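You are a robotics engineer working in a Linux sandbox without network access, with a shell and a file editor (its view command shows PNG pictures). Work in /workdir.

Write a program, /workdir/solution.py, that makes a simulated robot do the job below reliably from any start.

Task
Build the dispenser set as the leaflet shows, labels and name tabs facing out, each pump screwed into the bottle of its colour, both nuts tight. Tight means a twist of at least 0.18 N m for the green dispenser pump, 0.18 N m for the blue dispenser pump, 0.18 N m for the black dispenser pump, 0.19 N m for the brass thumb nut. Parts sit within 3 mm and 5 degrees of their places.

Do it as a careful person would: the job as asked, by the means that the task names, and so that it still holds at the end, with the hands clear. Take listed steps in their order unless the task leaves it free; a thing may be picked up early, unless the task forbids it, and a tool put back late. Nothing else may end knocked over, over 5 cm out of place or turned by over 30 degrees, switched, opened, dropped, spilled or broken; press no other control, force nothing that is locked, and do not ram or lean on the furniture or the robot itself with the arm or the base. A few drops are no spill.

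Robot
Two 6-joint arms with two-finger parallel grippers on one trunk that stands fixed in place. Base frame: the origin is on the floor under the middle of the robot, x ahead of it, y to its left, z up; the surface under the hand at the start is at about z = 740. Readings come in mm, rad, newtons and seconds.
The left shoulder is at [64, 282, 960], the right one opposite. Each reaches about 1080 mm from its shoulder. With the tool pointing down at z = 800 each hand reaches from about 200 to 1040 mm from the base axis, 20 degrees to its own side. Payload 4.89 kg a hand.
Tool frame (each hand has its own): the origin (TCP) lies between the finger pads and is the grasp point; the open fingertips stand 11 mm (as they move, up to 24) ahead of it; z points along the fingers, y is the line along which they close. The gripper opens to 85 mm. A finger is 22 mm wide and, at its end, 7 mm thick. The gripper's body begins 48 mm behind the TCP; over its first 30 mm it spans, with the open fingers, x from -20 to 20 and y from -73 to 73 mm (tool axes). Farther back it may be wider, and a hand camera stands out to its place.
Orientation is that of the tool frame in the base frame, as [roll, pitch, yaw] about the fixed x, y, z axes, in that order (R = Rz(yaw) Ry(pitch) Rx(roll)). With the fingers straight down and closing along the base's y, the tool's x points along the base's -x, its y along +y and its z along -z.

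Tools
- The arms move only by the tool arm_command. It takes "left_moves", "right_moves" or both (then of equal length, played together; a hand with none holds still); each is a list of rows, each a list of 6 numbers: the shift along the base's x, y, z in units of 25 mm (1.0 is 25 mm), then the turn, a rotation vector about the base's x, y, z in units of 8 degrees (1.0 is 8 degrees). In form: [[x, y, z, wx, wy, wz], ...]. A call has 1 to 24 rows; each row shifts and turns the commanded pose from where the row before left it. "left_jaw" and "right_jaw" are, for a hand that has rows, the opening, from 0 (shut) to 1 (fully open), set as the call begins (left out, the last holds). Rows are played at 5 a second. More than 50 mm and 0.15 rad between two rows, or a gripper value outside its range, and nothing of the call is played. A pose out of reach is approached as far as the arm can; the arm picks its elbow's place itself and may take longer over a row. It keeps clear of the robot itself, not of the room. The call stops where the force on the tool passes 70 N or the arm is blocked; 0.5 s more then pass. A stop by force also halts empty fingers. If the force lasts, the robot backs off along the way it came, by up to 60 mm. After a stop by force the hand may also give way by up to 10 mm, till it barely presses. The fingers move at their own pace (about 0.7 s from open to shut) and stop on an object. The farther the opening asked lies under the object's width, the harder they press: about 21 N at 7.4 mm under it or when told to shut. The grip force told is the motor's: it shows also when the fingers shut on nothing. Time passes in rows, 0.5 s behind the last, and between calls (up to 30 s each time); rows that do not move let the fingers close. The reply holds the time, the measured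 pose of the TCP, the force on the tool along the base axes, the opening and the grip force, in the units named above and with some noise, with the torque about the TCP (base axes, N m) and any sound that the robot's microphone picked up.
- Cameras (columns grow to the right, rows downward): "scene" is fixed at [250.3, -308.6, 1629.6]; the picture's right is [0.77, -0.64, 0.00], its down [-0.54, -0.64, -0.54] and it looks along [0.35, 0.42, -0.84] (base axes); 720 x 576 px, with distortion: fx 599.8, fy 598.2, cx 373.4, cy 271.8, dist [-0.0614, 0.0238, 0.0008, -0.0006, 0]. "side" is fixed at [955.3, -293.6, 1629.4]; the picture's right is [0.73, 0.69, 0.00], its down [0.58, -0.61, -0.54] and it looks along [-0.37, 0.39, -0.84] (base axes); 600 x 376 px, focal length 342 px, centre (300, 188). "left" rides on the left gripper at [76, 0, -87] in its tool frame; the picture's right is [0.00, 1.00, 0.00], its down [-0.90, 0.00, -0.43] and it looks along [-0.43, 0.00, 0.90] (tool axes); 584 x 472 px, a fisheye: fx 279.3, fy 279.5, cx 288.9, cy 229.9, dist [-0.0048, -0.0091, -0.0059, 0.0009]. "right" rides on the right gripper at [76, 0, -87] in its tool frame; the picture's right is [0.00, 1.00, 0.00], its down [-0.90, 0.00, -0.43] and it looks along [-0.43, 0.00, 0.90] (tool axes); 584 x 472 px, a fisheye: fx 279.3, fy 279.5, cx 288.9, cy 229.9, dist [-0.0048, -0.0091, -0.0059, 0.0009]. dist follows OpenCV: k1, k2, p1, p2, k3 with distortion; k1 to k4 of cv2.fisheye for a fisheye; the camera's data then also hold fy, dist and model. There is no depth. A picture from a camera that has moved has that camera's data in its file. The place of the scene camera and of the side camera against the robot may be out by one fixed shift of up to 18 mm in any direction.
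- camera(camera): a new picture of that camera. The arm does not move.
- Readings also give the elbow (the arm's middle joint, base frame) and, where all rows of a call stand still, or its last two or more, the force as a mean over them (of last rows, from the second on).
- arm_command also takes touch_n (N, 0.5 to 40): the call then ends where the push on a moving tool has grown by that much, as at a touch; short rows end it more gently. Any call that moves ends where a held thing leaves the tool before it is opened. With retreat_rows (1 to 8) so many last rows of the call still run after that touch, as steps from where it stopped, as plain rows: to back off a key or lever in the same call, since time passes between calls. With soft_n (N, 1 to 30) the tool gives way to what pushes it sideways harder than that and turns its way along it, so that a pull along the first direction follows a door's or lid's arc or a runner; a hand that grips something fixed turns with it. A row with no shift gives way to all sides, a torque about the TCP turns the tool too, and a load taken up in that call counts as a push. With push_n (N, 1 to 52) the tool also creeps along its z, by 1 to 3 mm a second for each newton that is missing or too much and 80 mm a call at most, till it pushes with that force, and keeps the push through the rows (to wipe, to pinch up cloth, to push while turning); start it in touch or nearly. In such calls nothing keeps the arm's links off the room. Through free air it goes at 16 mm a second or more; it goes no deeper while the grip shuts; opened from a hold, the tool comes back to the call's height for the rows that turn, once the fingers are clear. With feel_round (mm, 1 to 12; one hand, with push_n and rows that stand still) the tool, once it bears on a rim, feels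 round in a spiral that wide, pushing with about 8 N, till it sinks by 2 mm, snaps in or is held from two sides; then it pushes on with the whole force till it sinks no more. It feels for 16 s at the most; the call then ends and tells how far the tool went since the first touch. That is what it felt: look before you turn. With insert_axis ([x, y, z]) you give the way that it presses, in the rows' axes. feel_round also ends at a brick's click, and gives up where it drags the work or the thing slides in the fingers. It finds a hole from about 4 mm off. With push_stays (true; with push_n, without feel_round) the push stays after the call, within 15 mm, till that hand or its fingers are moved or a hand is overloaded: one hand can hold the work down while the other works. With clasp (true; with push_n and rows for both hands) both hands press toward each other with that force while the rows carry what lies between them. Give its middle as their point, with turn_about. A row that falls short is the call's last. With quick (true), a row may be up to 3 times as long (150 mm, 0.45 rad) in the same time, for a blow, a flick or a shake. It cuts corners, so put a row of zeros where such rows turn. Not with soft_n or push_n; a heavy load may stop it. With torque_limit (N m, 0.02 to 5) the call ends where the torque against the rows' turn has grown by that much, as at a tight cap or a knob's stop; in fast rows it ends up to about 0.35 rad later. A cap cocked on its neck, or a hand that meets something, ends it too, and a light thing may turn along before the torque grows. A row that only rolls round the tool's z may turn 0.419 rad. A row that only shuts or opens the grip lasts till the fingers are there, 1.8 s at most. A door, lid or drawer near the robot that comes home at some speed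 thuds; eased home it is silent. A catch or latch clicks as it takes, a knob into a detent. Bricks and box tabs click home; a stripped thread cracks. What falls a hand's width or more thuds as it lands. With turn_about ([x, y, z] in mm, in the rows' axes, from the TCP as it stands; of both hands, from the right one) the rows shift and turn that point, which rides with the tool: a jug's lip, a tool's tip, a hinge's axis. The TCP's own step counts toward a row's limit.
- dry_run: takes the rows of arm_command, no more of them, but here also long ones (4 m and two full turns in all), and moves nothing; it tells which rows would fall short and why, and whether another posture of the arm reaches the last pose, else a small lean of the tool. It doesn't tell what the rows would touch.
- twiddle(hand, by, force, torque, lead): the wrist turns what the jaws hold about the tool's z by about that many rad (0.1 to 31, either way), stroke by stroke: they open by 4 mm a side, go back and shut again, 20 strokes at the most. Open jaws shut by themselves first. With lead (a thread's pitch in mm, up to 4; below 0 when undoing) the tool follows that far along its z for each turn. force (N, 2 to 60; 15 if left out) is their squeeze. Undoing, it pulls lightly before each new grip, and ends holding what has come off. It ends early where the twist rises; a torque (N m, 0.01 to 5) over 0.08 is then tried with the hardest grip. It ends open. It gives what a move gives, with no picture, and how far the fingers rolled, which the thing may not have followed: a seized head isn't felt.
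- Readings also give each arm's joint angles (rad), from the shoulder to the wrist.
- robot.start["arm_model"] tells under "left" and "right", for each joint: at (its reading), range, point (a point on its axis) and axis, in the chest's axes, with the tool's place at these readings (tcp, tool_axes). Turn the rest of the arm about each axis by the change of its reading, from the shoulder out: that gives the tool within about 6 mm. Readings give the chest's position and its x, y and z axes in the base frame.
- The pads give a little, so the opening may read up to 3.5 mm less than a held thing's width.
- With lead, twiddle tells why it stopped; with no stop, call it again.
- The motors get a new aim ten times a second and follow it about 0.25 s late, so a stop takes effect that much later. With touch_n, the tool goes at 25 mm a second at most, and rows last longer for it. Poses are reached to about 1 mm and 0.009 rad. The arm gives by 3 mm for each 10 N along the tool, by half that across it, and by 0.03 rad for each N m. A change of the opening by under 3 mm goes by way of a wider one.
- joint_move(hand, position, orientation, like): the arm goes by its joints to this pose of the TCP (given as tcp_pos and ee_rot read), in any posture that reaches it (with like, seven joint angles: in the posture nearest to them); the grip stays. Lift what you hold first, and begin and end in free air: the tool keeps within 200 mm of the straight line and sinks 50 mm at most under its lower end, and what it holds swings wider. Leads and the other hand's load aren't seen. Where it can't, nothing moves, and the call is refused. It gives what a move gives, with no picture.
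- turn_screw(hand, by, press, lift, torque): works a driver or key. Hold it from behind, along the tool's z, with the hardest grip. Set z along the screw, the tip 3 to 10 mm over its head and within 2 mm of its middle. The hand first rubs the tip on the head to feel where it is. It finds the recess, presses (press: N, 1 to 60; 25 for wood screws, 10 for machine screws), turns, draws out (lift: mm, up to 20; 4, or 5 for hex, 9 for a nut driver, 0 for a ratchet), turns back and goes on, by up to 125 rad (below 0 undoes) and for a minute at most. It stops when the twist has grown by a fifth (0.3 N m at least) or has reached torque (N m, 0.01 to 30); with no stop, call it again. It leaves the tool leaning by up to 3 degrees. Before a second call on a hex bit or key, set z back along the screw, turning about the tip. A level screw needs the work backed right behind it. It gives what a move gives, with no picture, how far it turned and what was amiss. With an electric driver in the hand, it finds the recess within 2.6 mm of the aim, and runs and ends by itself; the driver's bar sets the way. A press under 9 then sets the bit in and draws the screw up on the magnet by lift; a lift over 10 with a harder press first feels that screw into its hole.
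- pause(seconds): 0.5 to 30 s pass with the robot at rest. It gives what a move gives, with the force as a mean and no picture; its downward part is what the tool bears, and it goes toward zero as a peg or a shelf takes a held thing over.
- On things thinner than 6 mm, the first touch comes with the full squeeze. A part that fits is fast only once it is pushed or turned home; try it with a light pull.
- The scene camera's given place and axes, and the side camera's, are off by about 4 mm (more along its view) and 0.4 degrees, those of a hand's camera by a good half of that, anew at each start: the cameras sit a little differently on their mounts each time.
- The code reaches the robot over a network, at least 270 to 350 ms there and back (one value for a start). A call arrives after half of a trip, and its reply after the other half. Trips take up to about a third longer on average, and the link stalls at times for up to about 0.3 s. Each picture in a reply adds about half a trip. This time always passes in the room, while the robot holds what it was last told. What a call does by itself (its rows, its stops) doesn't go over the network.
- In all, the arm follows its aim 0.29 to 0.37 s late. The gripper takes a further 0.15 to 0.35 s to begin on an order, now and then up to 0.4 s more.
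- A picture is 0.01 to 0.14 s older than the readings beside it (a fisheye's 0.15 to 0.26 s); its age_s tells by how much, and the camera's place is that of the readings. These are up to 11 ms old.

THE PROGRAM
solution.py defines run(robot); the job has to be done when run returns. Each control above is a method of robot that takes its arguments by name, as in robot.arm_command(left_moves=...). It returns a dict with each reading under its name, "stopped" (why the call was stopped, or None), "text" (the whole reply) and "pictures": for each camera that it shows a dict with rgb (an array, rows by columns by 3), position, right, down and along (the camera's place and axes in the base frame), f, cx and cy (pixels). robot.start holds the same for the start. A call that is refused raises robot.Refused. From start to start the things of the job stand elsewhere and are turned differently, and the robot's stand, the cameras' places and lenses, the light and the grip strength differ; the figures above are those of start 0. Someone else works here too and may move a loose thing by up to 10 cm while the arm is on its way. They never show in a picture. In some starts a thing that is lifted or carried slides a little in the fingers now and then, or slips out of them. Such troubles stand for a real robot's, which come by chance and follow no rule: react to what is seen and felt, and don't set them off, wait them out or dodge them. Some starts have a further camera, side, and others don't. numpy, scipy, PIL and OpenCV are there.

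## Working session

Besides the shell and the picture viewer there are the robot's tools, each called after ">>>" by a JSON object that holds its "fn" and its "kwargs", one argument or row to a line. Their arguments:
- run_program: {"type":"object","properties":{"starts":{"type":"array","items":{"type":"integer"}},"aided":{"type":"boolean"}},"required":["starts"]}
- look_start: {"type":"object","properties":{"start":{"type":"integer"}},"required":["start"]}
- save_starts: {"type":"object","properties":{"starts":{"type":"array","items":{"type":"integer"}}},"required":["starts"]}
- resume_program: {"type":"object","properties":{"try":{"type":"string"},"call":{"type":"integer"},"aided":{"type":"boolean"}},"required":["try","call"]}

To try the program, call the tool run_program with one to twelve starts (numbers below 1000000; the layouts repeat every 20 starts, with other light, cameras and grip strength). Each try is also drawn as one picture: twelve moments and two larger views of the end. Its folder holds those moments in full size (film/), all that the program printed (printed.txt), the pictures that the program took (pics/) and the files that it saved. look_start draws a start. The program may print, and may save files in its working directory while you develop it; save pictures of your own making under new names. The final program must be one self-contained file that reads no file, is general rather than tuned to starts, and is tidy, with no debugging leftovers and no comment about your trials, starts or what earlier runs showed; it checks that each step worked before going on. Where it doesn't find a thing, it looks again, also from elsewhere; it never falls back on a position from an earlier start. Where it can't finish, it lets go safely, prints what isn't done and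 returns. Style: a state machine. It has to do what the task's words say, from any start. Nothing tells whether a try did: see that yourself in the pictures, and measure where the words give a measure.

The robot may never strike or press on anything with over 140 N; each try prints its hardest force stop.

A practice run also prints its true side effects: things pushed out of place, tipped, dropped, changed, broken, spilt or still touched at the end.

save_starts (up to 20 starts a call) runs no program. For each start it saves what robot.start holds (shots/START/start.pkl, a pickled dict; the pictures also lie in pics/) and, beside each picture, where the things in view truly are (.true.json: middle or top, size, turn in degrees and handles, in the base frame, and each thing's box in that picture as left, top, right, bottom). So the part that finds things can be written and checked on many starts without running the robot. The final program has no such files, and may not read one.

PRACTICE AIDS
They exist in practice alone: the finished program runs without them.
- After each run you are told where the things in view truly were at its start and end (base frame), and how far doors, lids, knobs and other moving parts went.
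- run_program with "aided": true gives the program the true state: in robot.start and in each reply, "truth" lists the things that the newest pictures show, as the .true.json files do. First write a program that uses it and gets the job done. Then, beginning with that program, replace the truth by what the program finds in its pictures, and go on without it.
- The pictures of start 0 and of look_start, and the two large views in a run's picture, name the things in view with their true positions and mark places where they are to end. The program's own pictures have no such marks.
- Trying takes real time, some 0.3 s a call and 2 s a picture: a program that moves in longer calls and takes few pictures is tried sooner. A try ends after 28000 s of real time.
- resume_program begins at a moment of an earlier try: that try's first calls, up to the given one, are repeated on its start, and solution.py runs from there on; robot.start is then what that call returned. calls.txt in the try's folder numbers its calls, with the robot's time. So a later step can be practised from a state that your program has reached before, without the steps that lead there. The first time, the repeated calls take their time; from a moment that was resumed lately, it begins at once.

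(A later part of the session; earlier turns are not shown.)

```bash
cd /workdir && cat src/50*.py
```

```text
# --------------------------------------------------------------------------
# One arm with its gripper and camera
# --------------------------------------------------------------------------

ROLL_LIMIT = 170.0
MOST_LEAN = 63.0

Posture = namedtuple("Posture", "spare fold bearing roll joints")


class Setback(Exception):
    """A step did not go as it should."""


class Arm:
    def __init__(self, robot, side):
        self.robot, self.side = robot, side
        self.reply = robot.start
        self.offset = np.zeros(3)
        self.aim = self.pose
        self.mount = Mount()
        self.outward = 1 if side == "left" else -1
        self.parking = Pose([380, 600 * self.outward, 1080], pointing_down())
        model = robot.start["arm_model"][side]
        points, axes = np.array(model["point"]), np.array(model["axis"])
        self.shoulder = np.array(robot.start["chest position"]) + points[0]
        self.wrist_offset = (points[6] - points[0]) @ axes[1]
        self.wrist_link = abs((points[6] - points[5]) @ axes[5])
        self.hand_length = abs((model["tcp"] - points[5]) @ axes[6])
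        self.full_stretch = length(np.cross(np.diff(points[[1, 3, 4]], axis=0), axes[1])).sum()

    def reading(self, name):
        return np.array(self.reply[f"{self.side}_{name}"], float)

    @property
    def pose(self):
        axes = Rotation.from_euler("xyz", self.reading("ee_rot")).as_matrix()
        return Pose(self.reading("tcp_pos") + self.offset, axes)

    @property
    def opening(self):
        return float(self.reading("width"))

    @property
    def torque(self):
        """The twist against turning clockwise, in N m."""
        return float(self.reading("ft_torque")[2])

    def calibrate(self, views):
        """Find by how much the readings of the tool's place are off against the places of its camera."""
        own = [view for view in views if view.mount is self.mount]
        terms = np.vstack([np.c_[view.tool.R, X, Y] for view in own])
        *_, x, y = np.linalg.lstsq(terms, np.concatenate([view.stated.p - view.tool.p for view in own]), rcond=None)[0]
        self.offset += [x, y, 0]
        self.aim = self.aim.shifted([x, y, 0])

    def posture(self, pose):
        """For a tool pose: how much further the arm could stretch and fold, the heading of its plane,
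        how far the last joint is from the middle of its range, and the joints' places from the shoulder out."""
        pointing = pose.R[:, 2]
        wrist = pose.p - self.hand_length * pointing - self.shoulder
        bearing = heading(wrist) - np.degrees(np.arcsin(np.clip(self.wrist_offset / length(wrist[:2]), -1, 1)))
        across = turn(bearing * Z) @ Y
        link = unit(np.cross(pointing, across))
        bend = wrist - self.wrist_link * link
        forearm_end = bend - self.wrist_offset * across
        stretch = length(forearm_end)
        rise = np.sqrt(max(self.full_stretch ** 2 - stretch ** 2, 0)) / 2
        elbow = 0.53 * forearm_end + rise * np.cross(forearm_end / stretch, across)
        roll = heading([-pose.R[:, 0] @ link, -pose.R[:, 1] @ link])
        aside = self.wrist_offset * across
        joints = self.shoulder + np.array([aside, elbow + aside, elbow, forearm_end, bend, wrist])
        fold = min(stretch - 165, forearm_end @ np.cross(across, Z) - 85)
        return Posture(self.full_stretch - stretch, fold, bearing, roll, joints)

    def strain(self, pose):
        """How awkward a pose is for the arm; endless if it is out of reach."""
        lean = 180 - pose.tilt
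        if lean > MOST_LEAN:
            return np.inf
        spare, fold, _, roll, _ = self.posture(pose)
        if min(spare, fold) < 14 or abs(roll) > ROLL_LIMIT - 5:
            return np.inf
        return 0.2 * max(60 - min(spare, fold), 0) + 0.02 * abs(roll) + 0.01 * lean ** 2

    def reaches(self, pose):
        return self.strain(pose) < np.inf

    def within_reach(self, pose):
        """The pose, drawn in or pushed out as far as the arm needs it."""
        for _ in range(4):
            spare, fold, bearing, _, _ = self.posture(pose)
            if min(spare, fold) >= 6:
                break
            pose = pose.shifted((min(spare - 6, 0) - min(fold - 6, 0)) * turn(bearing * Z) @ X)
        return pose

    def limbs(self, pose):
        """Balls that cover the arm down to the wrist."""
        joints = self.posture(pose).joints
        return balls(np.vstack([np.linspace(*link) for link in zip(joints, joints[1:], (8, 3, 8, 4, 3))]), 72)

    def split(self, pose):
        """The tool's yaw, counted within the wrist's range, and its lean as a rotation vector."""
        _, _, z, w = Rotation.from_matrix(pose.R @ pointing_down()).as_quat()
        posture = self.posture(pose)
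        near = posture.bearing + posture.roll
        yaw = near + wrap(2 * np.degrees(np.arctan2(z, w)) - near)
        return yaw, turn_of(turn(-yaw * Z) @ pose.R @ pointing_down())

    def line(self, start, end, speed):
        """The poses of the rows from one pose to another; fast lines ease in and out."""
        (yaw_a, lean_a), (yaw_b, lean_b) = self.split(start), self.split(end)
        angle = np.hypot(yaw_b - yaw_a, length(lean_b - lean_a))
        count = int(np.ceil(max(length(end.p - start.p) / (speed / 5), angle / 7.5, 1)))
        steps = np.r_[0.35, 0.7, np.ones(count - 2), 0.7, 0.35] if count > 2 and speed > 50 else np.ones(count)
        shares = np.cumsum(steps) / steps.sum()
        axes = [turn((yaw_a + share * (yaw_b - yaw_a)) * Z) @ turn(lean_a + share * (lean_b - lean_a)) @ pointing_down()
                for share in shares]
        return [self.within_reach(Pose(start.p + share * (end.p - start.p), R)) for share, R in zip(shares, axes)]

    def play(self, poses, opening=None, **options):
        """Move through these poses, one to a row. Gives the reason of a stop, or None."""
        if opening is not None:
            options[f"{self.side}_jaw"] = float(np.clip(opening / FULL_OPENING, 0, 1))
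        for first in range(0, len(poses), 24):
            track = [self.aim] + poses[first:first + 24]
            rows = [np.r_[(b.p - a.p) / 25, turn_of(b.R @ a.R.T) / 8].round(6).tolist()
                    for a, b in zip(track, track[1:])]
            self.reply = self.robot.arm_command(**{f"{self.side}_moves": rows}, **options)
            yields = "push_n" in options
            stop = self.reply["stopped"]
            if not stop and not yields and length(self.pose.p - track[-1].p) > 8:
                stop = "short of its aim"
            self.aim = self.pose if stop or yields else track[-1]
            if stop:
                return stop
        return None

    def move(self, *targets, speed=220, opening=None):
        """Move through free air."""
        track = [self.aim, *targets]
        legs = [(a, b) for a, b in zip(track, track[1:]) if length(a.step_to(b)) > 0.01] or [track[:2]]
        stop = self.play([pose for a, b in legs for pose in self.line(a, b, speed)], opening)
        if stop:
            raise Setback(f"the {self.side} arm was {stop}")

    def settle(self, target, points=((0, 0, 0),), across=0.4, up=1.6):
        """Correct the aim till these points of the tool frame are that near to their places.

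        The arm ignores tiny moves, so each correction rides on a small hop.
        """
        for attempt in range(6):
            miss = target.at(points) - self.pose.at(points)
            if length(miss / [across, across, up]).max() < 1 + 0.15 * attempt:
                break
            gain = 0.8 if attempt == 0 else 0.5
            aim = self.aim.shifted(gain * miss.mean(0))
            if len(points) > 1:
                aim = aim.turned(0.5 * turn_of(target.R @ self.pose.R.T) * Z, aim.at(points).mean(0))
            self.play([aim.shifted(3 * Z), aim, aim])

    def feel(self, shift, force, speed=15):
        """Move by a shift, or till something pushes back. Tells whether it did."""
        return self.play(self.line(self.aim, self.aim.shifted(shift), speed), touch_n=force) is not None

    def twist(self, angle, step=23.5, pitch=0.0, rest=0, **options):
        """Turn clockwise about the vertical, following a thread. Gives the reason of a stop, or None."""
        angles = np.linspace(0, angle, int(abs(angle) / step) + 2)[1:]
        poses = [self.aim.turned(-part * Z).shifted(-pitch * part / 360 * Z) for part in angles]
        return self.play(poses + rest * poses[-1:], **options)

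    def grip(self, opening):
        """Set the fingers and wait till they stand."""
        self.play([self.aim] * 3, opening)
        return self.opening

    def look(self):
        self.reply = self.robot.pause(seconds=0.5)
        self.aim = self.aim.nudged(0.5 * self.aim.step_to(self.pose))
        picture = self.robot.camera(camera=self.side)["pictures"][self.side]
        return View(picture, self.mount, self.pose, self.opening)
```

```bash
cd /workdir && cat src/60*.py src/70*.py
```

```text
# --------------------------------------------------------------------------
# The bench: what stands where, and how a hand gets past it
# --------------------------------------------------------------------------

Transfer = namedtuple("Transfer", "arm grasp source target cost")

LETTING_GO = 6
ARMS_APART = 40

# In the base's frame: the table, the base, its posts, the wall, and the neighbours' things on both sides.
TABLE = Solid(2000, 2000, (-100, 0))
PLINTH = (Solid((-92, -65), 146, (0, BASE_TOP)), Solid((-65, -29), 146, (0, 26)), Solid((-29, 32), 146, (0, BASE_TOP)),
          Solid((-65, -29), (-146, -111), (0, BASE_TOP)), Solid((-65, -29), (111, 146), (0, BASE_TOP)))
FIXTURES = (TABLE, *PLINTH,
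            *(Solid(radius, radius, (0, top), radius, level(0, y, 0))
              for y in (-POST_Y, POST_Y) for radius, top in ((6, 114), (3, 130))),
            Solid((300, 500), 2000, 2000),
            Solid((-150, 300), (480, 2000), (0, 110)), Solid((-250, 300), (-2000, -490), (0, 40)))
WORK_AREA = ((-350, 170), (-500, 460))


def quarter_turns(pose):
    """How often a part has to be tipped to get on its feet."""
    return int((pose.tilt + 70) // 90)


class Bench:
    def __init__(self, base, arms):
        self.base, self.arms = base, arms
        self.table = base.p[2]
        self.parts = leaflet_parts(base)
        self.fixtures = [solid.moved(base) for solid in FIXTURES]
        self.strays = []

    def move_base(self, base):
        """The base has slid, and with it the goals and all that sits in them. Gives that motion."""
        motion, self.base = base @ self.base.inv(), base
        self.fixtures = [solid.moved(base) for solid in FIXTURES]
        for part in self.parts:
            part.goal = motion @ part.goal
            if part.seated:
                part.pose = motion @ part.pose
        return motion

    def partner(self, part, kind):
        return next(other for other in self.parts if isinstance(other, kind) and other.colour == part.colour)

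    def leaflets(self):
        """The row of leaning leaflets behind the base, with a gap wherever a part has stood in it."""
        places = [self.base.inv().at(part.stored_at.p) for part in self.parts if part.stored_at]
        cuts = [-900] + [y + side for y in sorted(y for x, y, _ in places if x > 85) for side in (-85, 85)] + [900]
        frame = self.base @ Pose([82, 0, 0], turn(30 * Y))
        return [Solid((-4, 150), span, (0, 320), 0, frame) for span in zip(cuts[::2], cuts[1::2]) if span[0] < span[1]]

    def solids(self, *without, in_its_turn=False):
        """All that is in the way but for some parts, now or when the turn of the first of them has come."""
        solids = self.fixtures + self.leaflets() + self.strays
        built = self.parts[:self.parts.index(without[0])] if in_its_turn else ()
        for part in self.parts:
            pose = part.goal if part in built and not part.seated else part.pose
            if part.stored_at:
                solids += [solid.moved(part.stored_at) for solid in part.stand]
            if pose and part not in without:
                solids += [solid.moved(pose) for solid in part.solids]
        return solids

    def decoys(self, part):
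        """The solids of the other parts that are of this one's colour all over."""
        return [solid.moved(other.pose) for other in self.parts for solid in other.solids
                if other.pose and other is not part and other.colour == part.colour and not isinstance(other, Bottle)]

    def room(self, arm, tool, hand, solids, enough):
        """How far an arm, with these balls for its hand, keeps off the solids and the other arm."""
        other = self.arms[arm is self.arms[0]]
        limbs, hand = arm.limbs(tool), np.c_[tool.at(hand[:, :3]), hand[:, 3]]
        own = np.vstack([limbs, balls(hand[::20, :3], 20)])
        foreign = np.vstack([other.limbs(other.parking), balls([other.parking.at(-80 * Z)], 125)])
        apart = (length(own[:, None, :3] - foreign[:, :3]) - own[:, 3:] - foreign[:, 3]).min()
        return min(apart - ARMS_APART, clearance(hand, solids, enough), clearance(limbs[11:], solids, enough))

    def can_descend(self, arm, tool, opening, rise, solids):
        """Whether the hand can come down to a pose from that far above it."""
        poses = (backed_off(tool, z) for z in np.linspace(0, rise, int(rise / 15) + 2))
        return (arm.reaches(tool) and arm.reaches(backed_off(tool, rise))
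                and all(self.room(arm, pose, hand_balls(opening), solids, 1.0) >= 0 for pose in poses))

    def route(self, arm, target, hand, solids, lowest):
        """Poses to move through: up, across at the least height that is clear, and down."""
        start = arm.aim
        first = max(start.p[2], target.p[2], self.table + lowest)
        heights = np.arange(first, max(first, self.table + 380) + 1, 20)
        for wanted in (14.0, 7.0, 2.0):
            for height, swerve in itertools.product(heights, (0 * X, -70 * X, 110 * arm.outward * Y)):
                up, over = start.at_height(height), target.at_height(height)
                track = [up, up.shifted(swerve), over.shifted(swerve), over] if swerve.any() else [up, over]
                poses = (pose for a, b in zip(track, track[1:]) for pose in arm.line(a, b, 75))
                if all(self.room(arm, pose, hand, solids, wanted)
                       >= min(wanted, *(0.3 * length(pose.step_to(end)) for end in (up, over))) for pose in poses):
                    return track + [target]
        raise Setback(f"the {arm.side} hand has no clear way")

    def lookout(self, arm, point, distance, bearing, slant, screens):
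        """A free pose from which a point is seen about as asked, past the screens, and how much was conceded."""
        solids, choices = self.solids(), []
        headings = (bearing, 0.75 * bearing, 0.5 * bearing, bearing + 35, bearing - 35)
        slants = (slant, slant + 12, slant - 15, slant + 25)
        for (i, bearing), (j, slant), k in itertools.product(enumerate(headings), enumerate(slants), range(3)):
            tool = viewpoint(point, distance + 40 * k, bearing, slant)
            line = balls(np.linspace(point, tool.at(CAMERA), 30)[3:], 9)
            choices.append((6 * i + 3 * j + k + 35 * (clearance(line, screens, 0) < 0), tool))
        for conceded, tool in sorted(choices, key=lambda choice: choice[0]):
            if arm.reaches(tool) and self.room(arm, tool, hand_balls(85), solids, 15) >= 15:
                return tool, conceded
        return None, 70

    @staticmethod
    def spun(arm, part, pose, grasp):
        """A pose in all the spins in which the arm reaches that grasp, after their strain; the easiest first."""
        poses = [pose @ level(0, 0, 0, spin) for spin in part.spins]
        ways = [(arm.strain(pose @ grasp.pose), pose) for pose in poses]
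        return sorted((way for way in ways if way[0] < np.inf), key=lambda way: way[0])

    @staticmethod
    def way_out(part, pose, solids):
        """The least shift along its tube after which a fallen pump can be lifted straight up."""
        if isinstance(part, Pump) and pose.tilt > 3:
            points, lifts = pose.at(part.skin[::2]), np.outer(np.arange(20, 130, 5), Z)
            untouched = [solid for solid in solids if solid.distance(points).min() > -3]
            for draw in sorted(range(-120 * (pose.tilt > 80), 141, 20), key=abs):
                shift = np.maximum(draw * pose.R[:, 2], [-np.inf, -np.inf, 0.15 * abs(draw)])
                drawn, lifted = (balls((points + way[:, None]).reshape(-1, 3), 0)
                                 for way in (np.linspace(0, shift, 8), shift + lifts))
                if clearance(lifted, solids, 3) >= 3 and clearance(drawn, untouched, 0) > -4:
                    return shift
        return np.zeros(3)

    def takes(self, part, pose, grasps, solids):
        """The ways to take a part from a pose, as transfers that have no target yet."""
        around, way_out = solids + [solid.moved(pose) for solid in part.solids], self.way_out(part, pose, solids)
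        for grasp, arm in itertools.product(grasps, self.arms):
            for strain, source in self.spun(arm, part, pose, grasp):
                tool = source @ grasp.pose
                if (self.can_descend(arm, tool, grasp.opening, part.lift + 40, around)
                        and all(self.can_put(arm, part, tool.shifted(share * way_out), grasp.width, solids)
                                for share in (1, 0.5) if way_out.any())):
                    failures = sum(length(tool.step_to(failed)) < 25 for failed in part.failed_takes)
                    yield Transfer(arm, grasp, source, None, grasp.cost + strain + 20 * failures)
                    break

    def can_put(self, arm, part, tool, width, solids):
        return self.can_descend(arm, tool.shifted(2.5 * Z), width + LETTING_GO, max(part.lift + 7, 55), solids)

    def transfer(self, part, takes, target, solids):
        """The easiest way to bring a part to a target with one of these takes, or None."""
        ways = [take._replace(target=end, cost=take.cost + strain)
                for take in takes for strain, end in self.spun(take.arm, part, target, take.grasp)]
        return next((way for way in sorted(ways, key=lambda way: way.cost)
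                     if self.can_put(way.arm, part, way.target @ way.grasp.pose, way.grasp.width, solids)), None)

    def delivery(self, part, pose):
        """The way to take an upright part, in its turn, straight to the set, or None."""
        solids = self.solids(part, in_its_turn=True)
        takes = self.takes(part, pose, part.grasps, solids) if pose.tilt < 3 else ()
        return self.transfer(part, takes, part.set_on, solids)

    def spare_spots(self, part, quarters):
        """Poses in which a part can be set down for a while, tipped over by so many quarter turns."""
        if part.stored_at and not quarters and not self.strays and isinstance(part, (Bar, Pump)):
            step = 20 if isinstance(part, Pump) else 180
            yield from (part.stored_at.turned(yaw * Z) for yaw in sorted(range(-180, 180, step), key=abs))
        if isinstance(part, Pump) and not quarters:
            return
        solids = self.solids(part)[1:]
        yaws = (-90, -135, -45, 180, 0, 135, 45, 90)[:8 if quarters == 1 else max(8 // len(part.spins), 1)]
        tips = (90, -90) if quarters == 1 and len(part.spins) == 1 else [90 * quarters]
        for point, yaw, tip in itertools.product(disc(-200 * X, 400, 45 if quarters else 30), yaws, tips):
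            spot = level(*point, yaw) @ Pose(R=turn(tip * X)) @ Pose(-part.skin.mean(0) * Z)
            spot = self.base @ spot.shifted(-part.bottom(spot) * Z)
            points = spot.at(part.skin[::3])
            on_the_table = -270 < point[0] < 0 and self.base.inv().at(points)[:, 0].min() > -300
            if on_the_table and clearance(balls(points, 0), solids, 22) >= 22:
                yield spot

    def stopover(self, part, takes, most):
        """The way, with one of these takes, to a spare spot from which the part gets on: to the set, or by
        at most so many quarter turns to its feet. None if there is none."""
        solids = self.solids(part)
        for quarters in range(most + 1) if takes else ():
            spots = itertools.islice(self.spare_spots(part, quarters), 96)
            ways = filter(None, (self.transfer(part, takes, spot, solids) for spot in spots))
            for way in itertools.islice(ways, 10 if quarters else 40):
                beside = (way.target.turned(3 * side * Z, way.target.at(part.middle)).shifted(3 * side * (X + Y))
                          for side in (-1, 1))
                if all(self.detour(part, pose, quarters - 1) if quarters else self.delivery(part, pose)
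                       for pose in beside):
                    return way
        return None

    def detour(self, part, pose, most=None):
        """The way to take a part from a pose to a stopover, or None."""
        most = quarter_turns(pose) if most is None else most
        solids = self.solids(part)
        return (self.stopover(part, list(self.takes(part, pose, part.grasps, solids)), most)
                or self.stopover(part, list(self.takes(part, pose, part.rescues_at(pose), solids)), most))

    def would_be_hemmed_in(self, part):
        """Whether a part has to be moved aside before the parts ahead of it go in."""
        return bool(part.pose and not part.seated
                    and not any(self.takes(part, part.pose, part.grasps, self.solids(part, in_its_turn=True)))
                    and self.detour(part, part.pose))

    def mark_hindrance(self, part):
        """See whether a loose part that can be moved aside keeps the hands from this one."""
        for other in self.parts:
            if other is not part and other.pose and not other.seated and length(other.pose.p - part.pose.p) < 200:
                takes = self.takes(part, part.pose, part.grasps + part.rescues_at(part.pose), self.solids(part, other))
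                if any(takes) and self.detour(other, other.pose):
                    other.in_the_way = True
                    return


# --------------------------------------------------------------------------
# Finding the parts in pictures
# --------------------------------------------------------------------------

def sight_base(views, near, radius):
    """The best fit of the base within a radius of a point. Its row of pockets also fits one pocket off."""
    guesses = search(base_edges(16), disc(near, radius, 6), range(-8, 9, 4), views, 3.6)
    fits = [Fit(base_edges(8), guess @ Pose(pockets * POCKET_PITCH * Y), views, [10, 10, 0, 0, 0, 5])
            for guess in guesses for pockets in range(-2, 3)]
    return max(fits, key=lambda fit: fit.quality * fit.expected, default=None)


def fit_level(part, guess, views, reaches=(6, 4, 2.5, 2), rise=0):
    """A part fitted without tilting it: it may have slid and turned, and be off in height by about the rise."""
    return Fit(part.edges_at(guess), guess, views, [4, 4, rise, 0, 0, 10], reaches)


def fit_free(part, guess, views, play=1.0):
    """A part fitted in all directions; play scales how far it may be from the guess."""
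    spread = play * np.array([3, 3, 3, 3, 3, 0 if isinstance(part, Nut) else 8])
    return Fit(part.edges_at(guess), guess, views, spread, (8, 5, 3, 2, 2), frame=guess)


def unclaimed(bench, part, cores):
    """Those of the places for a part's core where no other part is."""
    for other in bench.parts:
        for solid in other.solids if other.pose and other is not part else ():
            cores = cores[solid.moved(other.pose).distance(cores) > (11 if other.colour == part.colour else 0)]
    return cores


def standing(bench, part, views, ground):
    """Fits of a part that stands upright, as it does where it is stored, over any of these points of the table."""
    fits = []
    for height in part.heights:
        cores = unclaimed(bench, part, part.likely(ground + height * Z + part.core, views))
        edges = part.edges_at(level(0, 0, bench.table + height))[::int(part.grain) // 2 + 1]
        for guess in search(edges, cores - part.core, part.yaws, views, 0.6 * part.grain, 4):
            near = [view for view in views if view.shows(guess.at(part.core), 0.7 * part.grain)]
            turns = np.array([0, -0.5, 0.5]) * (part.yaws[1] - part.yaws[0]) if len(part.yaws) > 1 else [0]
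            if len(near) > 1:
                tries = [fit_level(part, guess.turned(angle * Z), near) for angle in turns]
                fits.append(max(tries, key=lambda fit: fit.quality))
    return fits


def tumbled(bench, part, views, ground):
    """Fits of a part that lies any way up and on anything, over any of these points of the table."""
    random, origin = np.random.default_rng(0), Pose(-part.core)
    cores = (ground[:, None] + np.outer(np.arange(3, 180, part.grain), Z)).reshape(-1, 3)
    cores = unclaimed(bench, part, part.likely(cores, views))
    for solid in bench.fixtures + bench.leaflets():
        cores = cores[solid.distance(cores) > 0]
    if not len(cores):
        return []
    resting = np.c_[np.tile([0, 90], 2500), random.uniform(0, 360, 5000)]
    axes = np.vstack([Rotation.from_euler("xz", resting, degrees=True).as_matrix(),
                      Rotation.from_quat(random.normal(size=(7000, 4))).as_matrix()])
    edges = part.edges[::int(part.grain) // 2 + 1].moved(origin)
    poses = [fit_free(part, guess @ origin, views, 2).pose
             for guess in climb(edges, random.choice(cores, len(axes)), axes, views, 0.7 * part.grain, 6)]
    borne = [pose for pose in poses if clearance(balls(pose.at(part.skin), 10), bench.solids(part), 0) < 0]
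    return [squared(bench, part, pose, views) for pose in borne if len(unclaimed(bench, part, pose.at([part.core])))]


def squared(bench, part, pose, views):
    """A fit with the part standing straight or lying flat, on the table if that is near; unless it clearly leans."""
    free = fit_free(part, part.right_way_round(pose, views, part.pose or Pose()), views)
    pose = free.pose.turned(wrap(free.pose.tilt, 90) * unit(np.cross(free.pose.R[:, 2], Z)), free.pose.at(part.core))
    pose = fit_level(part, pose, views, rise=3).pose
    gap = part.bottom(pose) - bench.table
    fit = fit_level(part, pose.shifted(-gap * Z) if abs(gap) < 2.5 else pose, views)
    return fit if fit.quality > free.quality - 0.1 else free


def convincing(fits):
    """Those of the fits that are worth a closer look, the best first."""
    return sorted((fit for fit in fits if fit.best_quality > 0.45), key=lambda fit: -fit.best_quality)


def sightings(bench, part, views, ground):
    """A few poses, all different, in which the views seem to show a part over these points of the table."""
    poses = []
    for fit in convincing(standing(bench, part, views, ground) + tumbled(bench, part, views, ground)):
        if all(length(fit.pose.at(part.core) - pose.at(part.core)) > 30 for pose in poses):
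            poses.append(fit.pose)
    return poses[:3]


def measure(bench, part, views):
    """The pose of a part from close views of where it is thought to be, or None if they don't show it."""
    ground = disc(np.r_[part.pose.at(part.core)[:2], bench.table], 50, part.grain)
    odd = tumbled(bench, part, views, ground) + [squared(bench, part, part.pose, views)]
    usual = standing(bench, part, views, ground)
    fit = max(usual + odd, key=lambda fit: (fit.quality + fit.best_quality) / 2 + 0.1 * (fit in usual))
    if fit.best_quality < 0.6 or fit.doubt[:2].max() > 1.5:
        return None
    return part.right_way_round(fit.pose, views, part.pose)


def hold_in(view, part, hold):
    """How a part sits in the fingers: as it was taken, unless the view shows that it slid."""
    pose = view.tool @ hold
    pads = view.tool @ Pose(15 * Z)
    fits = [Fit(part.edges, pose.turned(swing * pads.R[:, 1], pads.p), [view], [3, 1, 3, 1, 4, 1], (12, 8, 5, 3, 2, 2),
                frame=pads) for swing in (0, -12, 12, -24, 24, -36, 36)]
    fit = max(fits, key=lambda fit: fit.quality + 0.3 * (fit is fits[0]))
    if fit.quality < 0.5:
        return hold
    before, now = (way.at(fit.matches[0].point) for way in (pose, fit.pose))
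    slides = length(view.project(now) - view.project(before)) * length(before - view.pose.p) / view.focal[0]
    return view.tool.inv() @ fit.pose if np.percentile(slides, 35) > 2.2 else hold
```

```bash
cd /workdir && cat src/80*.py
```

```text
# --------------------------------------------------------------------------
# The job, as a state machine
# --------------------------------------------------------------------------

TIGHT_NM = 0.19
BOTTLE_PLAY = 26.0
OVER_ALL_PARTS = 195.0
MOST_SETBACKS = 15

# In the base's frame: (point, distance, bearing, slant) of the looks over the bench, and
# (x, y, z, yaw, lean) of the hand for the close looks at the base, which also calibrate the cameras.
SURVEY_LOOKS = {"left": (((-90, 300, 70), 300, 0, 42), ((-250, 240, 70), 300, -135, 40),
                         ((-190, 290, 70), 300, 75, 42), ((-10, 310, 70), 300, 85, 42)),
                "right": (((-80, -370, 0), 340, 20, 15), ((-210, -260, 0), 330, 0, 15),
                          ((-190, 0, 0), 310, 0, 15), ((-60, -280, 60), 280, -70, 25))}
BASE_LOOKS = ((-30, 60, 230, 35, 10), (-30, 0, 170, 0, 25), (-45, 0, 80, 75, 0), (-45, 0, 80, 0, 0),
              (-45, 0, 80, -75, 0))
SEARCH_SPOTS = ((-200, 0), (-200, 280), (-200, -280), (0, 290), (0, -380), (10, -190), (-50, 0))


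class State(enum.Enum):
    SURVEY = enum.auto()
    CHOOSE = enum.auto()
    FIND = enum.auto()
    PICK = enum.auto()
    PLACE = enum.auto()
    SET_DOWN = enum.auto()
    CHECK = enum.auto()
    SCREW = enum.auto()
    STRAIGHTEN = enum.auto()
    REVIEW = enum.auto()
    RECOVER = enum.auto()
    END = enum.auto()


class Job:
    """Each state is a method of its name, which gives the next state. A setback leads to RECOVER."""

    def __init__(self, robot):
        self.robot = robot
        self.arms = (Arm(robot, "left"), Arm(robot, "right"))
        self.arm = self.arms[1]
        self.bench = None
        self.part = None
        self.transfer = None
        self.hold = None
        self.just_found = None
        self.set_nudged = False
        self.reviewed = False
        self.setbacks = Counter()

    def run(self):
        state = State.SURVEY
        while state is not State.END and self.setbacks[self.part] <= MOST_SETBACKS:
            try:
                state = self.step(state)
            except (Setback, self.robot.Refused) as trouble:
                print(f"{state.name}: {trouble}".split(";")[0])
                self.setbacks[self.part] += 1
                state = State.RECOVER
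        self.finish()

    def step(self, state):
        return getattr(self, state.name.lower())()

    # ---- moving and looking ----

    def use(self, arm):
        """One arm works at a time, while the other waits out of the way."""
        if arm is not self.arm:
            self.travel(self.arm.parking)
            self.arm = arm

    def travel(self, target, opening=None):
        """An empty hand goes over all parts, in case one has been moved; a load is carried low."""
        arm, load = self.arm, self.part if self.hold else None
        hand = [hand_balls(round(width)) for width in (arm.opening, opening) if width is not None]
        if load:
            hand.append(balls(self.hold.at(load.skin), 0))
        lowest = OVER_ALL_PARTS if not load and length((target.p - arm.aim.p)[:2]) > 60 else 0
        route = self.bench.route(arm, target, np.vstack(hand), self.bench.solids(load), lowest)
        if opening is not None and route[0].p[2] > arm.aim.p[2] + 5:
            arm.move(route.pop(0))
        arm.move(*route, speed=150 if load else 220, opening=opening)

    def look_round(self, point, distance, slant, spread, screens=()):
        """Views of a point from the robot's side, and from that far round it to the left and right."""
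        plans = {arm: [self.bench.lookout(arm, point, distance, side * spread, slant, screens) for side in (-1, 0, 1)]
                 for arm in self.arms}
        self.use(min(self.arms, key=lambda arm: sum(conceded for _, conceded in plans[arm]) - 8 * (arm is self.arm)))
        views = []
        for tool, _ in plans[self.arm]:
            if tool:
                self.travel(tool, FULL_OPENING)
                views.append(self.arm.look())
        return views

    def follow_base(self, views):
        """The base stands loose, so see whether it has slid. Gives its motion."""
        bench = self.bench
        fit = Fit(base_edges(5), bench.base, views, [3, 3, 0, 0, 0, 1.5], (8, 5, 3, 2, 2))
        if fit.quality < 0.3:
            fit = sight_base(views, bench.base.p, 110)
        ends = np.outer((-POST_Y, POST_Y), Y)
        if fit and fit.quality > 0.4 and fit.expected > 60:
            if length(fit.pose.at(ends) - bench.base.at(ends)).max() > (0.6 if len(views) > 1 else 2):
                return bench.move_base(fit.pose)
        return Pose()

    def holding(self, width):
        return self.arm.opening > 1 and -3.6 < self.arm.opening - width < 2

    def let_go(self):
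        arm, part = self.arm, self.part
        part.pose, self.hold = arm.pose @ self.hold, None
        part.last_seen = part.pose.at(part.core)
        arm.grip(arm.opening + LETTING_GO)
        self.rise()

    def rise(self):
        """Lift the open hand clear of the part."""
        self.arm.move(self.over(self.arm.aim), speed=80)

    def over(self, tool, gap=22):
        """The pose above a grasp in which the fingers are clear of the part."""
        rise = self.part.top(self.part.pose) + gap - tool.at(fingertip(0) * Z)[2]
        return backed_off(tool, max(rise, gap / 2))

    def reach_down(self, tool):
        """Bring the open fingers down round the part, by feel."""
        arm = self.arm
        if arm.feel(tool.p - arm.aim.at_height(arm.pose.p[2]).p, 4, speed=25) and arm.pose.p[2] > tool.p[2] + 3:
            raise Setback(f"the fingers met something over the {self.part.name}")
        arm.settle(tool, across=0.6, up=1.2)

    def close_on(self, width):
        self.arm.grip(0)
        if not self.holding(width):
            raise Setback(f"the fingers did not close on the {self.part.name}")

    # ---- SURVEY: find the base, calibrate both hands on it, and find the parts ----

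    def survey(self):
        base = self.find_base()
        self.arms[0].move(self.arms[0].parking)
        self.bench, self.arm = Bench(base, self.arms), self.arms[1]
        views, base_views = [], []
        for arm in reversed(self.arms):
            self.use(arm)
            for point, *way in SURVEY_LOOKS[arm.side]:
                self.travel(base @ viewpoint(np.array(point, float), *way), FULL_OPENING)
                views.append(arm.look())
            for x, y, z, yaw, lean in BASE_LOOKS:
                self.travel(base @ Pose([x, y * arm.outward, z], pointing_down(yaw * arm.outward, lean)), 0)
                base_views.append(arm.look())
            arm.calibrate(views + base_views)
        fit = Fit(base_edges(5), base, base_views + views, [10, 10, 10, 0, 0, 5], (8, 6, 4, 3, 2, 2),
                  mounts=[arm.mount for arm in self.arms])
        if fit.quality < 0.75:
            raise Setback("the base could not be measured")
        self.bench = Bench(fit.pose, self.arms)
        self.take_stock(views)
        return State.CHOOSE

    def find_base(self):
        """The base, as seen from where the hands are or else from further to the middle."""
        views = []
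        for x in (None, 560, 740):
            for arm in self.arms:
                if x:
                    arm.move(arm.aim.at_height(1080), Pose([x, 210 * arm.outward, 1080], pointing_down()))
                views.append(arm.look())
            fit = sight_base(views, [720, 0, 740], 260)
            if fit and fit.best_quality > 0.45:
                return fit.pose
        raise Setback("the base is nowhere to be seen")

    def take_stock(self, views):
        bench = self.bench
        for part in bench.parts:
            ground = bench.base.at(corners(*(np.arange(*span, part.grain) for span in WORK_AREA), [0]))
            fits = convincing(standing(bench, part, views, ground))
            sure = [fit.pose for fit in fits if fit.best_quality > 0.65]
            if sure and isinstance(part, Nut):
                part.seen_at(min(sure, key=lambda pose: length(pose.p - part.goal.p)))
            elif fits:
                part.seen_at(fits[0].pose)
            part.measured = bool(sure) and not isinstance(part, Bottle)

    # ---- CHOOSE: the next part in the leaflet's order, unless another needs seeing to first ----

    def choose(self):
        waiting = [part for part in self.bench.parts if not part.finished]
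        if not waiting:
            return State.END if self.reviewed else State.REVIEW
        first = [part for part in waiting if not part.pose] or [part for part in waiting if part.in_the_way]
        if not first and not waiting[0].seated:
            first = [part for part in waiting[1:3] if self.bench.would_be_hemmed_in(part)]
        self.part = (first or waiting)[0]
        return State.CHECK if self.part.seated else State.PICK if self.part.measured else State.FIND

    # ---- FIND: look closely at each place where the part seems to be ----

    def find(self):
        part = self.part
        for guess in self.guesses():
            part.pose = guess
            from_the_side = isinstance(part, (Bottle, Tab)) and guess.tilt < 45
            views = self.look_for_part(guess.at(part.core), 200, 40 if from_the_side else 25, 90)
            part.pose = measure(self.bench, part, views) if len(views) > 1 else None
            if part.pose:
                part.seen_at(part.pose)
                part.measured, part.seated, self.just_found = True, self.sits(part, part.pose), part
                return State.CHOOSE
        self.setbacks[part] += MOST_SETBACKS // 3
        raise Setback(f"the {part.name} is nowhere to be seen")

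    def guesses(self):
        """Where the part is thought to be, then what is seen near its last place, then further off."""
        part, bench = self.part, self.bench
        if part.pose:
            yield part.pose
        spots = [bench.base.at([x, y, 0]) for x, y in SEARCH_SPOTS]
        if part.last_seen is not None:
            last = np.r_[part.last_seen[:2], bench.table]
            spots = [last] + sorted(spots, key=lambda spot: length(spot - last))
        views = []
        for spot in spots:
            views += self.look_for_part(spot + 25 * Z, 290, 35 if isinstance(part, Bottle) else 22, 70)
            if len(views) > 1:
                yield from sightings(bench, part, views, disc(spot, 200, part.grain))

    def look_for_part(self, *where):
        solids, decoys = self.bench.solids(self.part), self.bench.decoys(self.part)
        return [view.heed(solids, decoys) for view in self.look_round(*where, solids)]

    # ---- PICK: look again from just above the part, take it and lift it out ----

    def pick(self):
        part, bench = self.part, self.bench
        its_turn = all(other.finished for other in bench.parts[:bench.parts.index(part)])
        part.in_the_way = False
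        self.transfer = (its_turn and bench.delivery(part, part.pose)) or bench.detour(part, part.pose)
        if not self.transfer:
            bench.mark_hindrance(part)
            raise Setback(f"no hand can take the {part.name}")
        arm, grasp, part.pose, target, _ = self.transfer
        part.failed_takes.append(part.pose @ grasp.pose)
        self.use(arm)
        in_the_set = length(part.pose.at(part.middle) - part.set_on.at(part.middle)) < 15
        if in_the_set:
            self.travel(self.over(part.pose @ grasp.pose), grasp.opening)
        else:
            part.pose = self.last_look(grasp)
        tool = part.pose @ grasp.pose
        arm.move(self.over(tool, 10), speed=60)
        self.reach_down(tool)
        self.close_on(grasp.width)
        self.hold = grasp.pose.inv().shifted(arm.pose.step_to(tool)[:3] * [1, 0, 1])
        part.taken, part.measured, part.failed_takes = True, False, []
        way_out = bench.way_out(part, part.pose, bench.solids(part))
        if way_out.any():
            arm.feel(way_out, 5, speed=25)
        arm.move(arm.aim.at_height(max(tool.p[2] + part.lift, arm.aim.p[2])), speed=60)
        return State.PLACE if part.is_near(target, part.set_on) else State.SET_DOWN

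    def last_look(self, grasp):
        """Go over the part and give its pose as seen from there. A standing bottle's band only shows aslant."""
        part, arm = self.part, self.arm
        over = self.over(part.pose @ grasp.pose)
        if isinstance(part, Bottle) and part.pose.tilt < 3:
            aslant = over.R[2, 0] < 0.05
            self.travel(over if aslant else self.over(Pose(part.pose.p, pointing_down(over.yaw + 180))), grasp.opening)
            fit = Fit(part.edges, part.pose, [arm.look()], [3, 3, 0, 0, 0, 0])
            if fit.quality > 0.3 and length(fit.pose.p - part.pose.p) < 3:
                self.travel(over)
                return part.pose
        else:
            self.travel(over, grasp.opening)
            fit = fit_level(part, part.pose, [arm.look().heed(self.bench.solids(part), ())], (10, 7, 4, 2.5, 2))
            if fit.quality > 0.72 and part.is_near(fit.pose, part.pose):
                return fit.pose
            if self.just_found is part and (fit.expected < 20 or fit.quality > 0.3):
                return part.pose
        raise Setback(f"the {part.name} is not where it was")

    # ---- PLACE: carry the part to its place in the set, feel it in and let go ----

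    def place(self):
        part = self.part
        target = self.follow_base([self.carry()]) @ self.transfer.target
        self.transfer = self.transfer._replace(target=target)
        if isinstance(part, Pump):
            target = Pose(np.r_[self.bench.partner(part, Bottle).pose.at(84 * Z)[:2], target.p[2]], target.R)
        self.set_nudged = True
        if isinstance(part, Trough):
            self.lay_in(target @ self.hold.inv())
        else:
            self.insert(target @ self.hold.inv())
        self.let_go()
        part.pose, part.seated, part.turned = target, True, 0.0
        return State.CHECK

    def carry(self):
        """Bring the part over its target and see how it sits in the fingers. Gives that view."""
        part = self.part
        self.travel(self.transfer.target.shifted(max(part.lift, 50) * Z) @ self.hold.inv())
        view = self.arm.look()
        self.hold = hold_in(view, part, self.hold)
        return view

    def lower(self, height, force, speed=15):
        """Lower the hand to a height, or till its load touches something. Gives the height it got to."""
        self.arm.feel((height - self.arm.aim.p[2]) * Z, force, speed)
        if not self.holding(self.transfer.grasp.width):
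            raise Setback(f"the {self.part.name} has slipped out")
        return self.arm.pose.p[2]

    def insert(self, seat):
        """Lower the hand to its seat. Where the part catches on a rim, lift it and try just beside."""
        part, arm, floor = self.part, self.arm, seat.p[2]
        arm.move(seat.shifted(part.entry * Z), speed=60)
        if isinstance(part, Pump) and self.lower(floor + 14, 3, speed=25) > floor + 20:
            raise Setback(f"the tube of the {part.name} does not go in")
        untried = disc(np.zeros(3), 2.6, 0.6)
        for attempt in range(12):
            spot = seat.shifted(untried[0]).at_height(arm.aim.p[2] + 4 * (attempt > 0))
            if attempt:
                arm.move(arm.aim.at_height(spot.p[2]), spot, speed=40)
            arm.settle(spot, self.hold.at(part.guides))
            caught = self.lower(floor - 8, 6) > floor + part.sunk
            tried = (arm.pose.p - seat.p) * [1, 1, 0]
            if caught and attempt % 4 == 0 and not isinstance(part, (Pump, Trough)):
                arm.play([arm.aim] * 3, push_n=8, feel_round=3, insert_axis=[0, 0, -1])
            if arm.pose.p[2] < floor + part.sunk:
                return
            untried = untried[1:][length(untried[1:] - tried) > 1.0]
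            if not len(untried):
                break
        raise Setback(f"the {part.name} does not go in")

    def lay_in(self, seat):
        """The trough is held by one end. That end goes in first; drawn to its wall and wagged, the other follows."""
        arm, inward = self.arm, unit(((seat @ self.hold).p - seat.p) * [1, 1, 0])
        self.insert(seat.shifted(1.5 * inward))
        arm.play([arm.aim.shifted(-back * inward).turned(angle * Z)
                  for back, angle in np.repeat([(3, 0), (2, 1.2), (2, -1.2), (2, 0)], 3, axis=0)])

    # ---- SET_DOWN: put the part on a spare spot, to be taken anew from there ----

    def set_down(self):
        part, target = self.part, self.transfer.target
        self.carry()
        seat = target @ self.hold.inv()
        if isinstance(part, Pump) and part.is_near(target, part.stored_at):
            arrived = self.feed_into_rack(seat)
        else:
            arrived = self.lower(seat.p[2] - 10, 4, speed=25) < seat.p[2] + 12
        if not arrived:
            self.bench.strays += [solid.moved(target) for solid in part.solids]
            raise Setback(f"the {part.name} can't be set down here")
        self.bench.strays.clear()
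        self.let_go()
        self.setbacks[part] += 1
        if self.set_nudged:
            self.measure_set()
        return State.FIND

    def feed_into_rack(self, seat):
        """Get the tube of a pump, which may hang askew, into its rack. Tells whether it went in."""
        arm = self.arm
        for shift in disc(117 * Z, 13, 6):
            start = seat.shifted(shift)
            arm.move(arm.aim.at_height(start.p[2]), start, speed=60)
            arm.feel(-1.08 * shift, 3, speed=25)
            if arm.pose.p[2] < seat.p[2] + 33:
                return True
        return False

    # ---- CHECK: see that the part sits in its place ----

    def check(self):
        part = self.part
        seen = self.seen_in_set(part, [self.arm.look()]) if part.thread and not part.tight else None
        if not self.sits(part, seen):
            seen = self.seen_in_set(part, self.look_at_set(part))
        if not self.sits(part, seen):
            later = self.bench.parts[self.bench.parts.index(part) + 1:]
            if not part.turned and (isinstance(part, (Trough, Tab)) or not any(other.seated for other in later)):
                part.pose, part.seated = seen, False
            raise Setback(f"the {part.name} does not sit in its place")
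        if isinstance(part, Bottle):
            part.pose = seen
        if part.thread and not part.tight:
            return State.SCREW
        if isinstance(part, Pump):
            return State.STRAIGHTEN
        if isinstance(part, Bar):
            self.measure_set()
        part.finished = True
        return State.CHOOSE

    def look_at_set(self, part):
        if isinstance(part, Bottle):
            views = self.look_round(part.goal.at([0, 0, 70]), 200, 55, 30)
        else:
            views = self.look_round(part.goal.at(part.core), 200, 35, 45)
        if views:
            self.follow_base(views)
            self.set_nudged = False
        return views

    def seen_in_set(self, part, views):
        """The pose in which the views show a part that has been put in, or None."""
        if not views:
            return None
        fit = fit_free(part, part.pose, views, 0.25)
        if fit.best_quality < 0.4:
            return None
        return part.right_way_round(fit.pose, views, part.pose) if isinstance(part, (Bottle, Tab)) else fit.pose

    def sits(self, part, pose):
        """Whether that is the part's place for now. A bottle's last few degrees are left to STRAIGHTEN."""
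        if not pose:
            return False
        place = part.goal if part.tight else part.set_on.shifted(-part.pitch * part.turned / 360 * Z)
        askew = 0 if part.thread else abs(wrap(pose.yaw - place.yaw, 360 / len(part.spins)))
        raised = abs(pose.at(part.guides)[:, 2] - place.p[2]).max()
        leeway = 30 if isinstance(part, Bottle) else 5
        return max(length(pose.p - place.p), raised) < 3 and pose.tilt < 5 and askew < leeway

    def measure_set(self):
        """See where the base and the bottles are after a nudge: the pumps have to hit their necks."""
        bottles = [part for part in self.bench.parts if isinstance(part, Bottle)]
        views = self.look_at_set(bottles[1])
        for bottle in bottles:
            seen = bottle.seated and self.seen_in_set(bottle, views)
            if self.sits(bottle, seen):
                bottle.pose = seen

    # ---- SCREW: turn a nut or a pump down, stroke by stroke, till it is tight ----

    def screw(self):
        part = self.part
        arm, grasp = self.go_over_thread(), part.turning
        while part.turned < part.thread + 720:
            self.take_thread()
            first = arm.posture(arm.pose).roll
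            part.tight = self.stroke()
            angle = first - arm.posture(arm.pose).roll
            part.turned += angle
            height = max(part.pose.p[2] - part.pitch * angle / 360, part.goal.p[2])
            if part.tight and isinstance(part, Pump):
                arm.twist(-BOTTLE_PLAY, step=5, rest=2)
                angle -= BOTTLE_PLAY
            part.pose = part.pose.turned(-angle * Z).at_height(height)
            arm.grip(grasp.opening)
            if part.tight or isinstance(part, Pump):
                self.rise()
            if part.tight:
                return State.CHECK
        part.turned = 0.0
        raise Setback(f"the {part.name} does not get tight")

    def go_over_thread(self):
        part = self.part
        over = self.over(part.pose @ part.turning.pose)
        self.use(max(self.arms, key=lambda arm: min(arm.posture(over).spare, 30) + (arm is self.arm)))
        self.travel(self.over(self.wound_back()), part.turning.opening)
        return self.arm

    def wound_back(self):
        """The grasp on a threaded part that leaves the wrist the most room to turn it clockwise."""
        part, arm = self.part, self.arm
        tools = [part.pose.turned(yaw * Z) @ part.turning.pose for yaw in part.turning_yaws]
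        limit = ROLL_LIMIT - (2 if part.turned < part.thread - 60 else BOTTLE_PLAY + 5)
        return max((tool for tool in tools if arm.posture(tool).roll < limit), key=lambda tool: arm.posture(tool).roll)

    def take_thread(self):
        arm, tool, width = self.arm, self.wound_back(), self.part.turning.width
        arm.twist(arm.posture(arm.aim).roll - arm.posture(tool).roll)
        if arm.pose.p[2] > tool.p[2] + 5:
            self.reach_down(tool)
        else:
            arm.settle(tool, across=1.3, up=1.0)
        self.close_on(width)

    def stroke(self):
        """Turn the held part as far as the wrist goes, slowly near its seat. Tells whether it got tight."""
        part, arm = self.part, self.arm

        def left():
            return arm.posture(arm.aim).roll + ROLL_LIMIT

        if part.turned == 0:
            arm.play([arm.aim.shifted(-1.2 * Z)])
        end = arm.posture(arm.aim).roll - (part.thread - 70 - part.turned)
        for _ in range(40):
            if left() < 4 or arm.torque > 0.1:
                break
            free = min(arm.posture(arm.aim).roll - end, left())
            if free > 5:
                stop = arm.twist(free, pitch=part.pitch, rest=2, torque_limit=0.15)
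            else:
                stop = arm.twist(min(left(), 60), step=3, pitch=part.pitch, rest=2, torque_limit=0.1)
            if stop and left() > 7:
                arm.twist(4, step=2.1, rest=2)
        return self.tighten(left())

    def tighten(self, room):
        """Turn on in small steps till the twist, as a mean of three readings, is well over what is asked.

        Where the fingers slip before that, a smaller margin will do.
        """
        twists, most = [], 0.0
        for _ in range(int(min(room, 80) / 2)):
            self.arm.twist(2, rest=2)
            twists.append(self.arm.torque)
            most = max(most, sum(twists[-3:]) / 3)
            if most > TIGHT_NM + 0.09:
                return True
        return most > TIGHT_NM + 0.05

    # ---- STRAIGHTEN: a bottle turns along with its pump, so turn its label back to the front ----

    def straighten(self):
        pump = self.part
        bottle = self.bench.partner(pump, Bottle)
        for _ in range(4):
            seen = self.seen_in_set(bottle, self.look_at_set(bottle))
            if not seen:
                break
            bottle.pose = seen
            askew = wrap(seen.yaw - bottle.goal.yaw)
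            if abs(askew) < 2.5:
                pump.finished = True
                return State.CHOOSE
            angle = np.clip(askew, -BOTTLE_PLAY, BOTTLE_PLAY)
            arm = self.go_over_thread()
            self.take_thread()
            arm.twist(angle, step=3, rest=2)
            pump.pose = pump.pose.turned(-angle * Z)
            arm.grip(pump.turning.opening)
            self.rise()
        raise Setback(f"the label of the {bottle.name} does not face out")

    # ---- REVIEW: look the whole set over, and check again what seems amiss ----

    def review(self):
        views = self.look_round(self.bench.base.at([-30, 0, 70]), 250, 45, 35)
        self.reviewed = True
        for part in self.bench.parts:
            seen = self.seen_in_set(part, views)
            if not self.sits(part, seen):
                part.finished = False
            elif isinstance(part, Bottle) and abs(wrap(seen.yaw - part.goal.yaw)) > 3.5:
                self.bench.partner(part, Pump).finished = False
        return State.CHOOSE

    # ---- RECOVER: back off, and try again with a fresh look ----

    def recover(self):
        arm, part = self.arm, self.part
        if not part:
            arm.move(arm.aim.at_height(arm.parking.p[2]), arm.parking)
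            return State.SURVEY
        if self.hold and arm.grip(0) and self.holding(self.transfer.grasp.width):
            clear = (self.transfer.target @ self.hold.inv()).p[2] + part.lift
            arm.move(arm.aim.at_height(max(clear, arm.aim.p[2] + 5)), speed=40)
            self.aim_at_spare_spot()
            return State.PLACE if part.is_near(self.transfer.target, part.set_on) else State.SET_DOWN
        if self.hold:
            part.pose, part.last_seen, self.hold = None, (arm.pose @ self.hold).at(part.core), None
        part.measured = False
        arm.grip(arm.opening + LETTING_GO)
        arm.move(backed_off(arm.aim, 40), speed=80)
        self.travel(arm.parking)
        return State.CHOOSE

    def aim_at_spare_spot(self):
        """Have the held part set down, if there is a spot for it."""
        take = self.transfer._replace(grasp=self.transfer.grasp._replace(pose=self.hold.inv()))
        most = max(quarter_turns(take.target), 1)
        self.transfer = self.bench.stopover(self.part, [take], most) or self.transfer

    # ---- the end: empty hands, out of the way, and a word on what is left ----

    def finish(self):
        for deed in (self.put_load_down, self.withdraw) if self.bench else ():
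            try:
                deed()
            except (Setback, self.robot.Refused) as trouble:
                print(f"END: {trouble}")
        left = [part.name for part in self.bench.parts if not part.finished] if self.bench else ["everything"]
        print(f"Not done: {', '.join(left)}." if left else "The dispenser set is built.")

    def put_load_down(self):
        if self.hold and self.recover() is State.SET_DOWN:
            self.set_down()

    def withdraw(self):
        arm = self.arm
        if self.hold:
            arm.feel((self.bench.table - arm.aim.p[2]) * Z, 4, speed=25)
            self.let_go()
        arm.grip(arm.opening + LETTING_GO)
        self.travel(arm.parking)


def run(robot):
    Job(robot).run()
```

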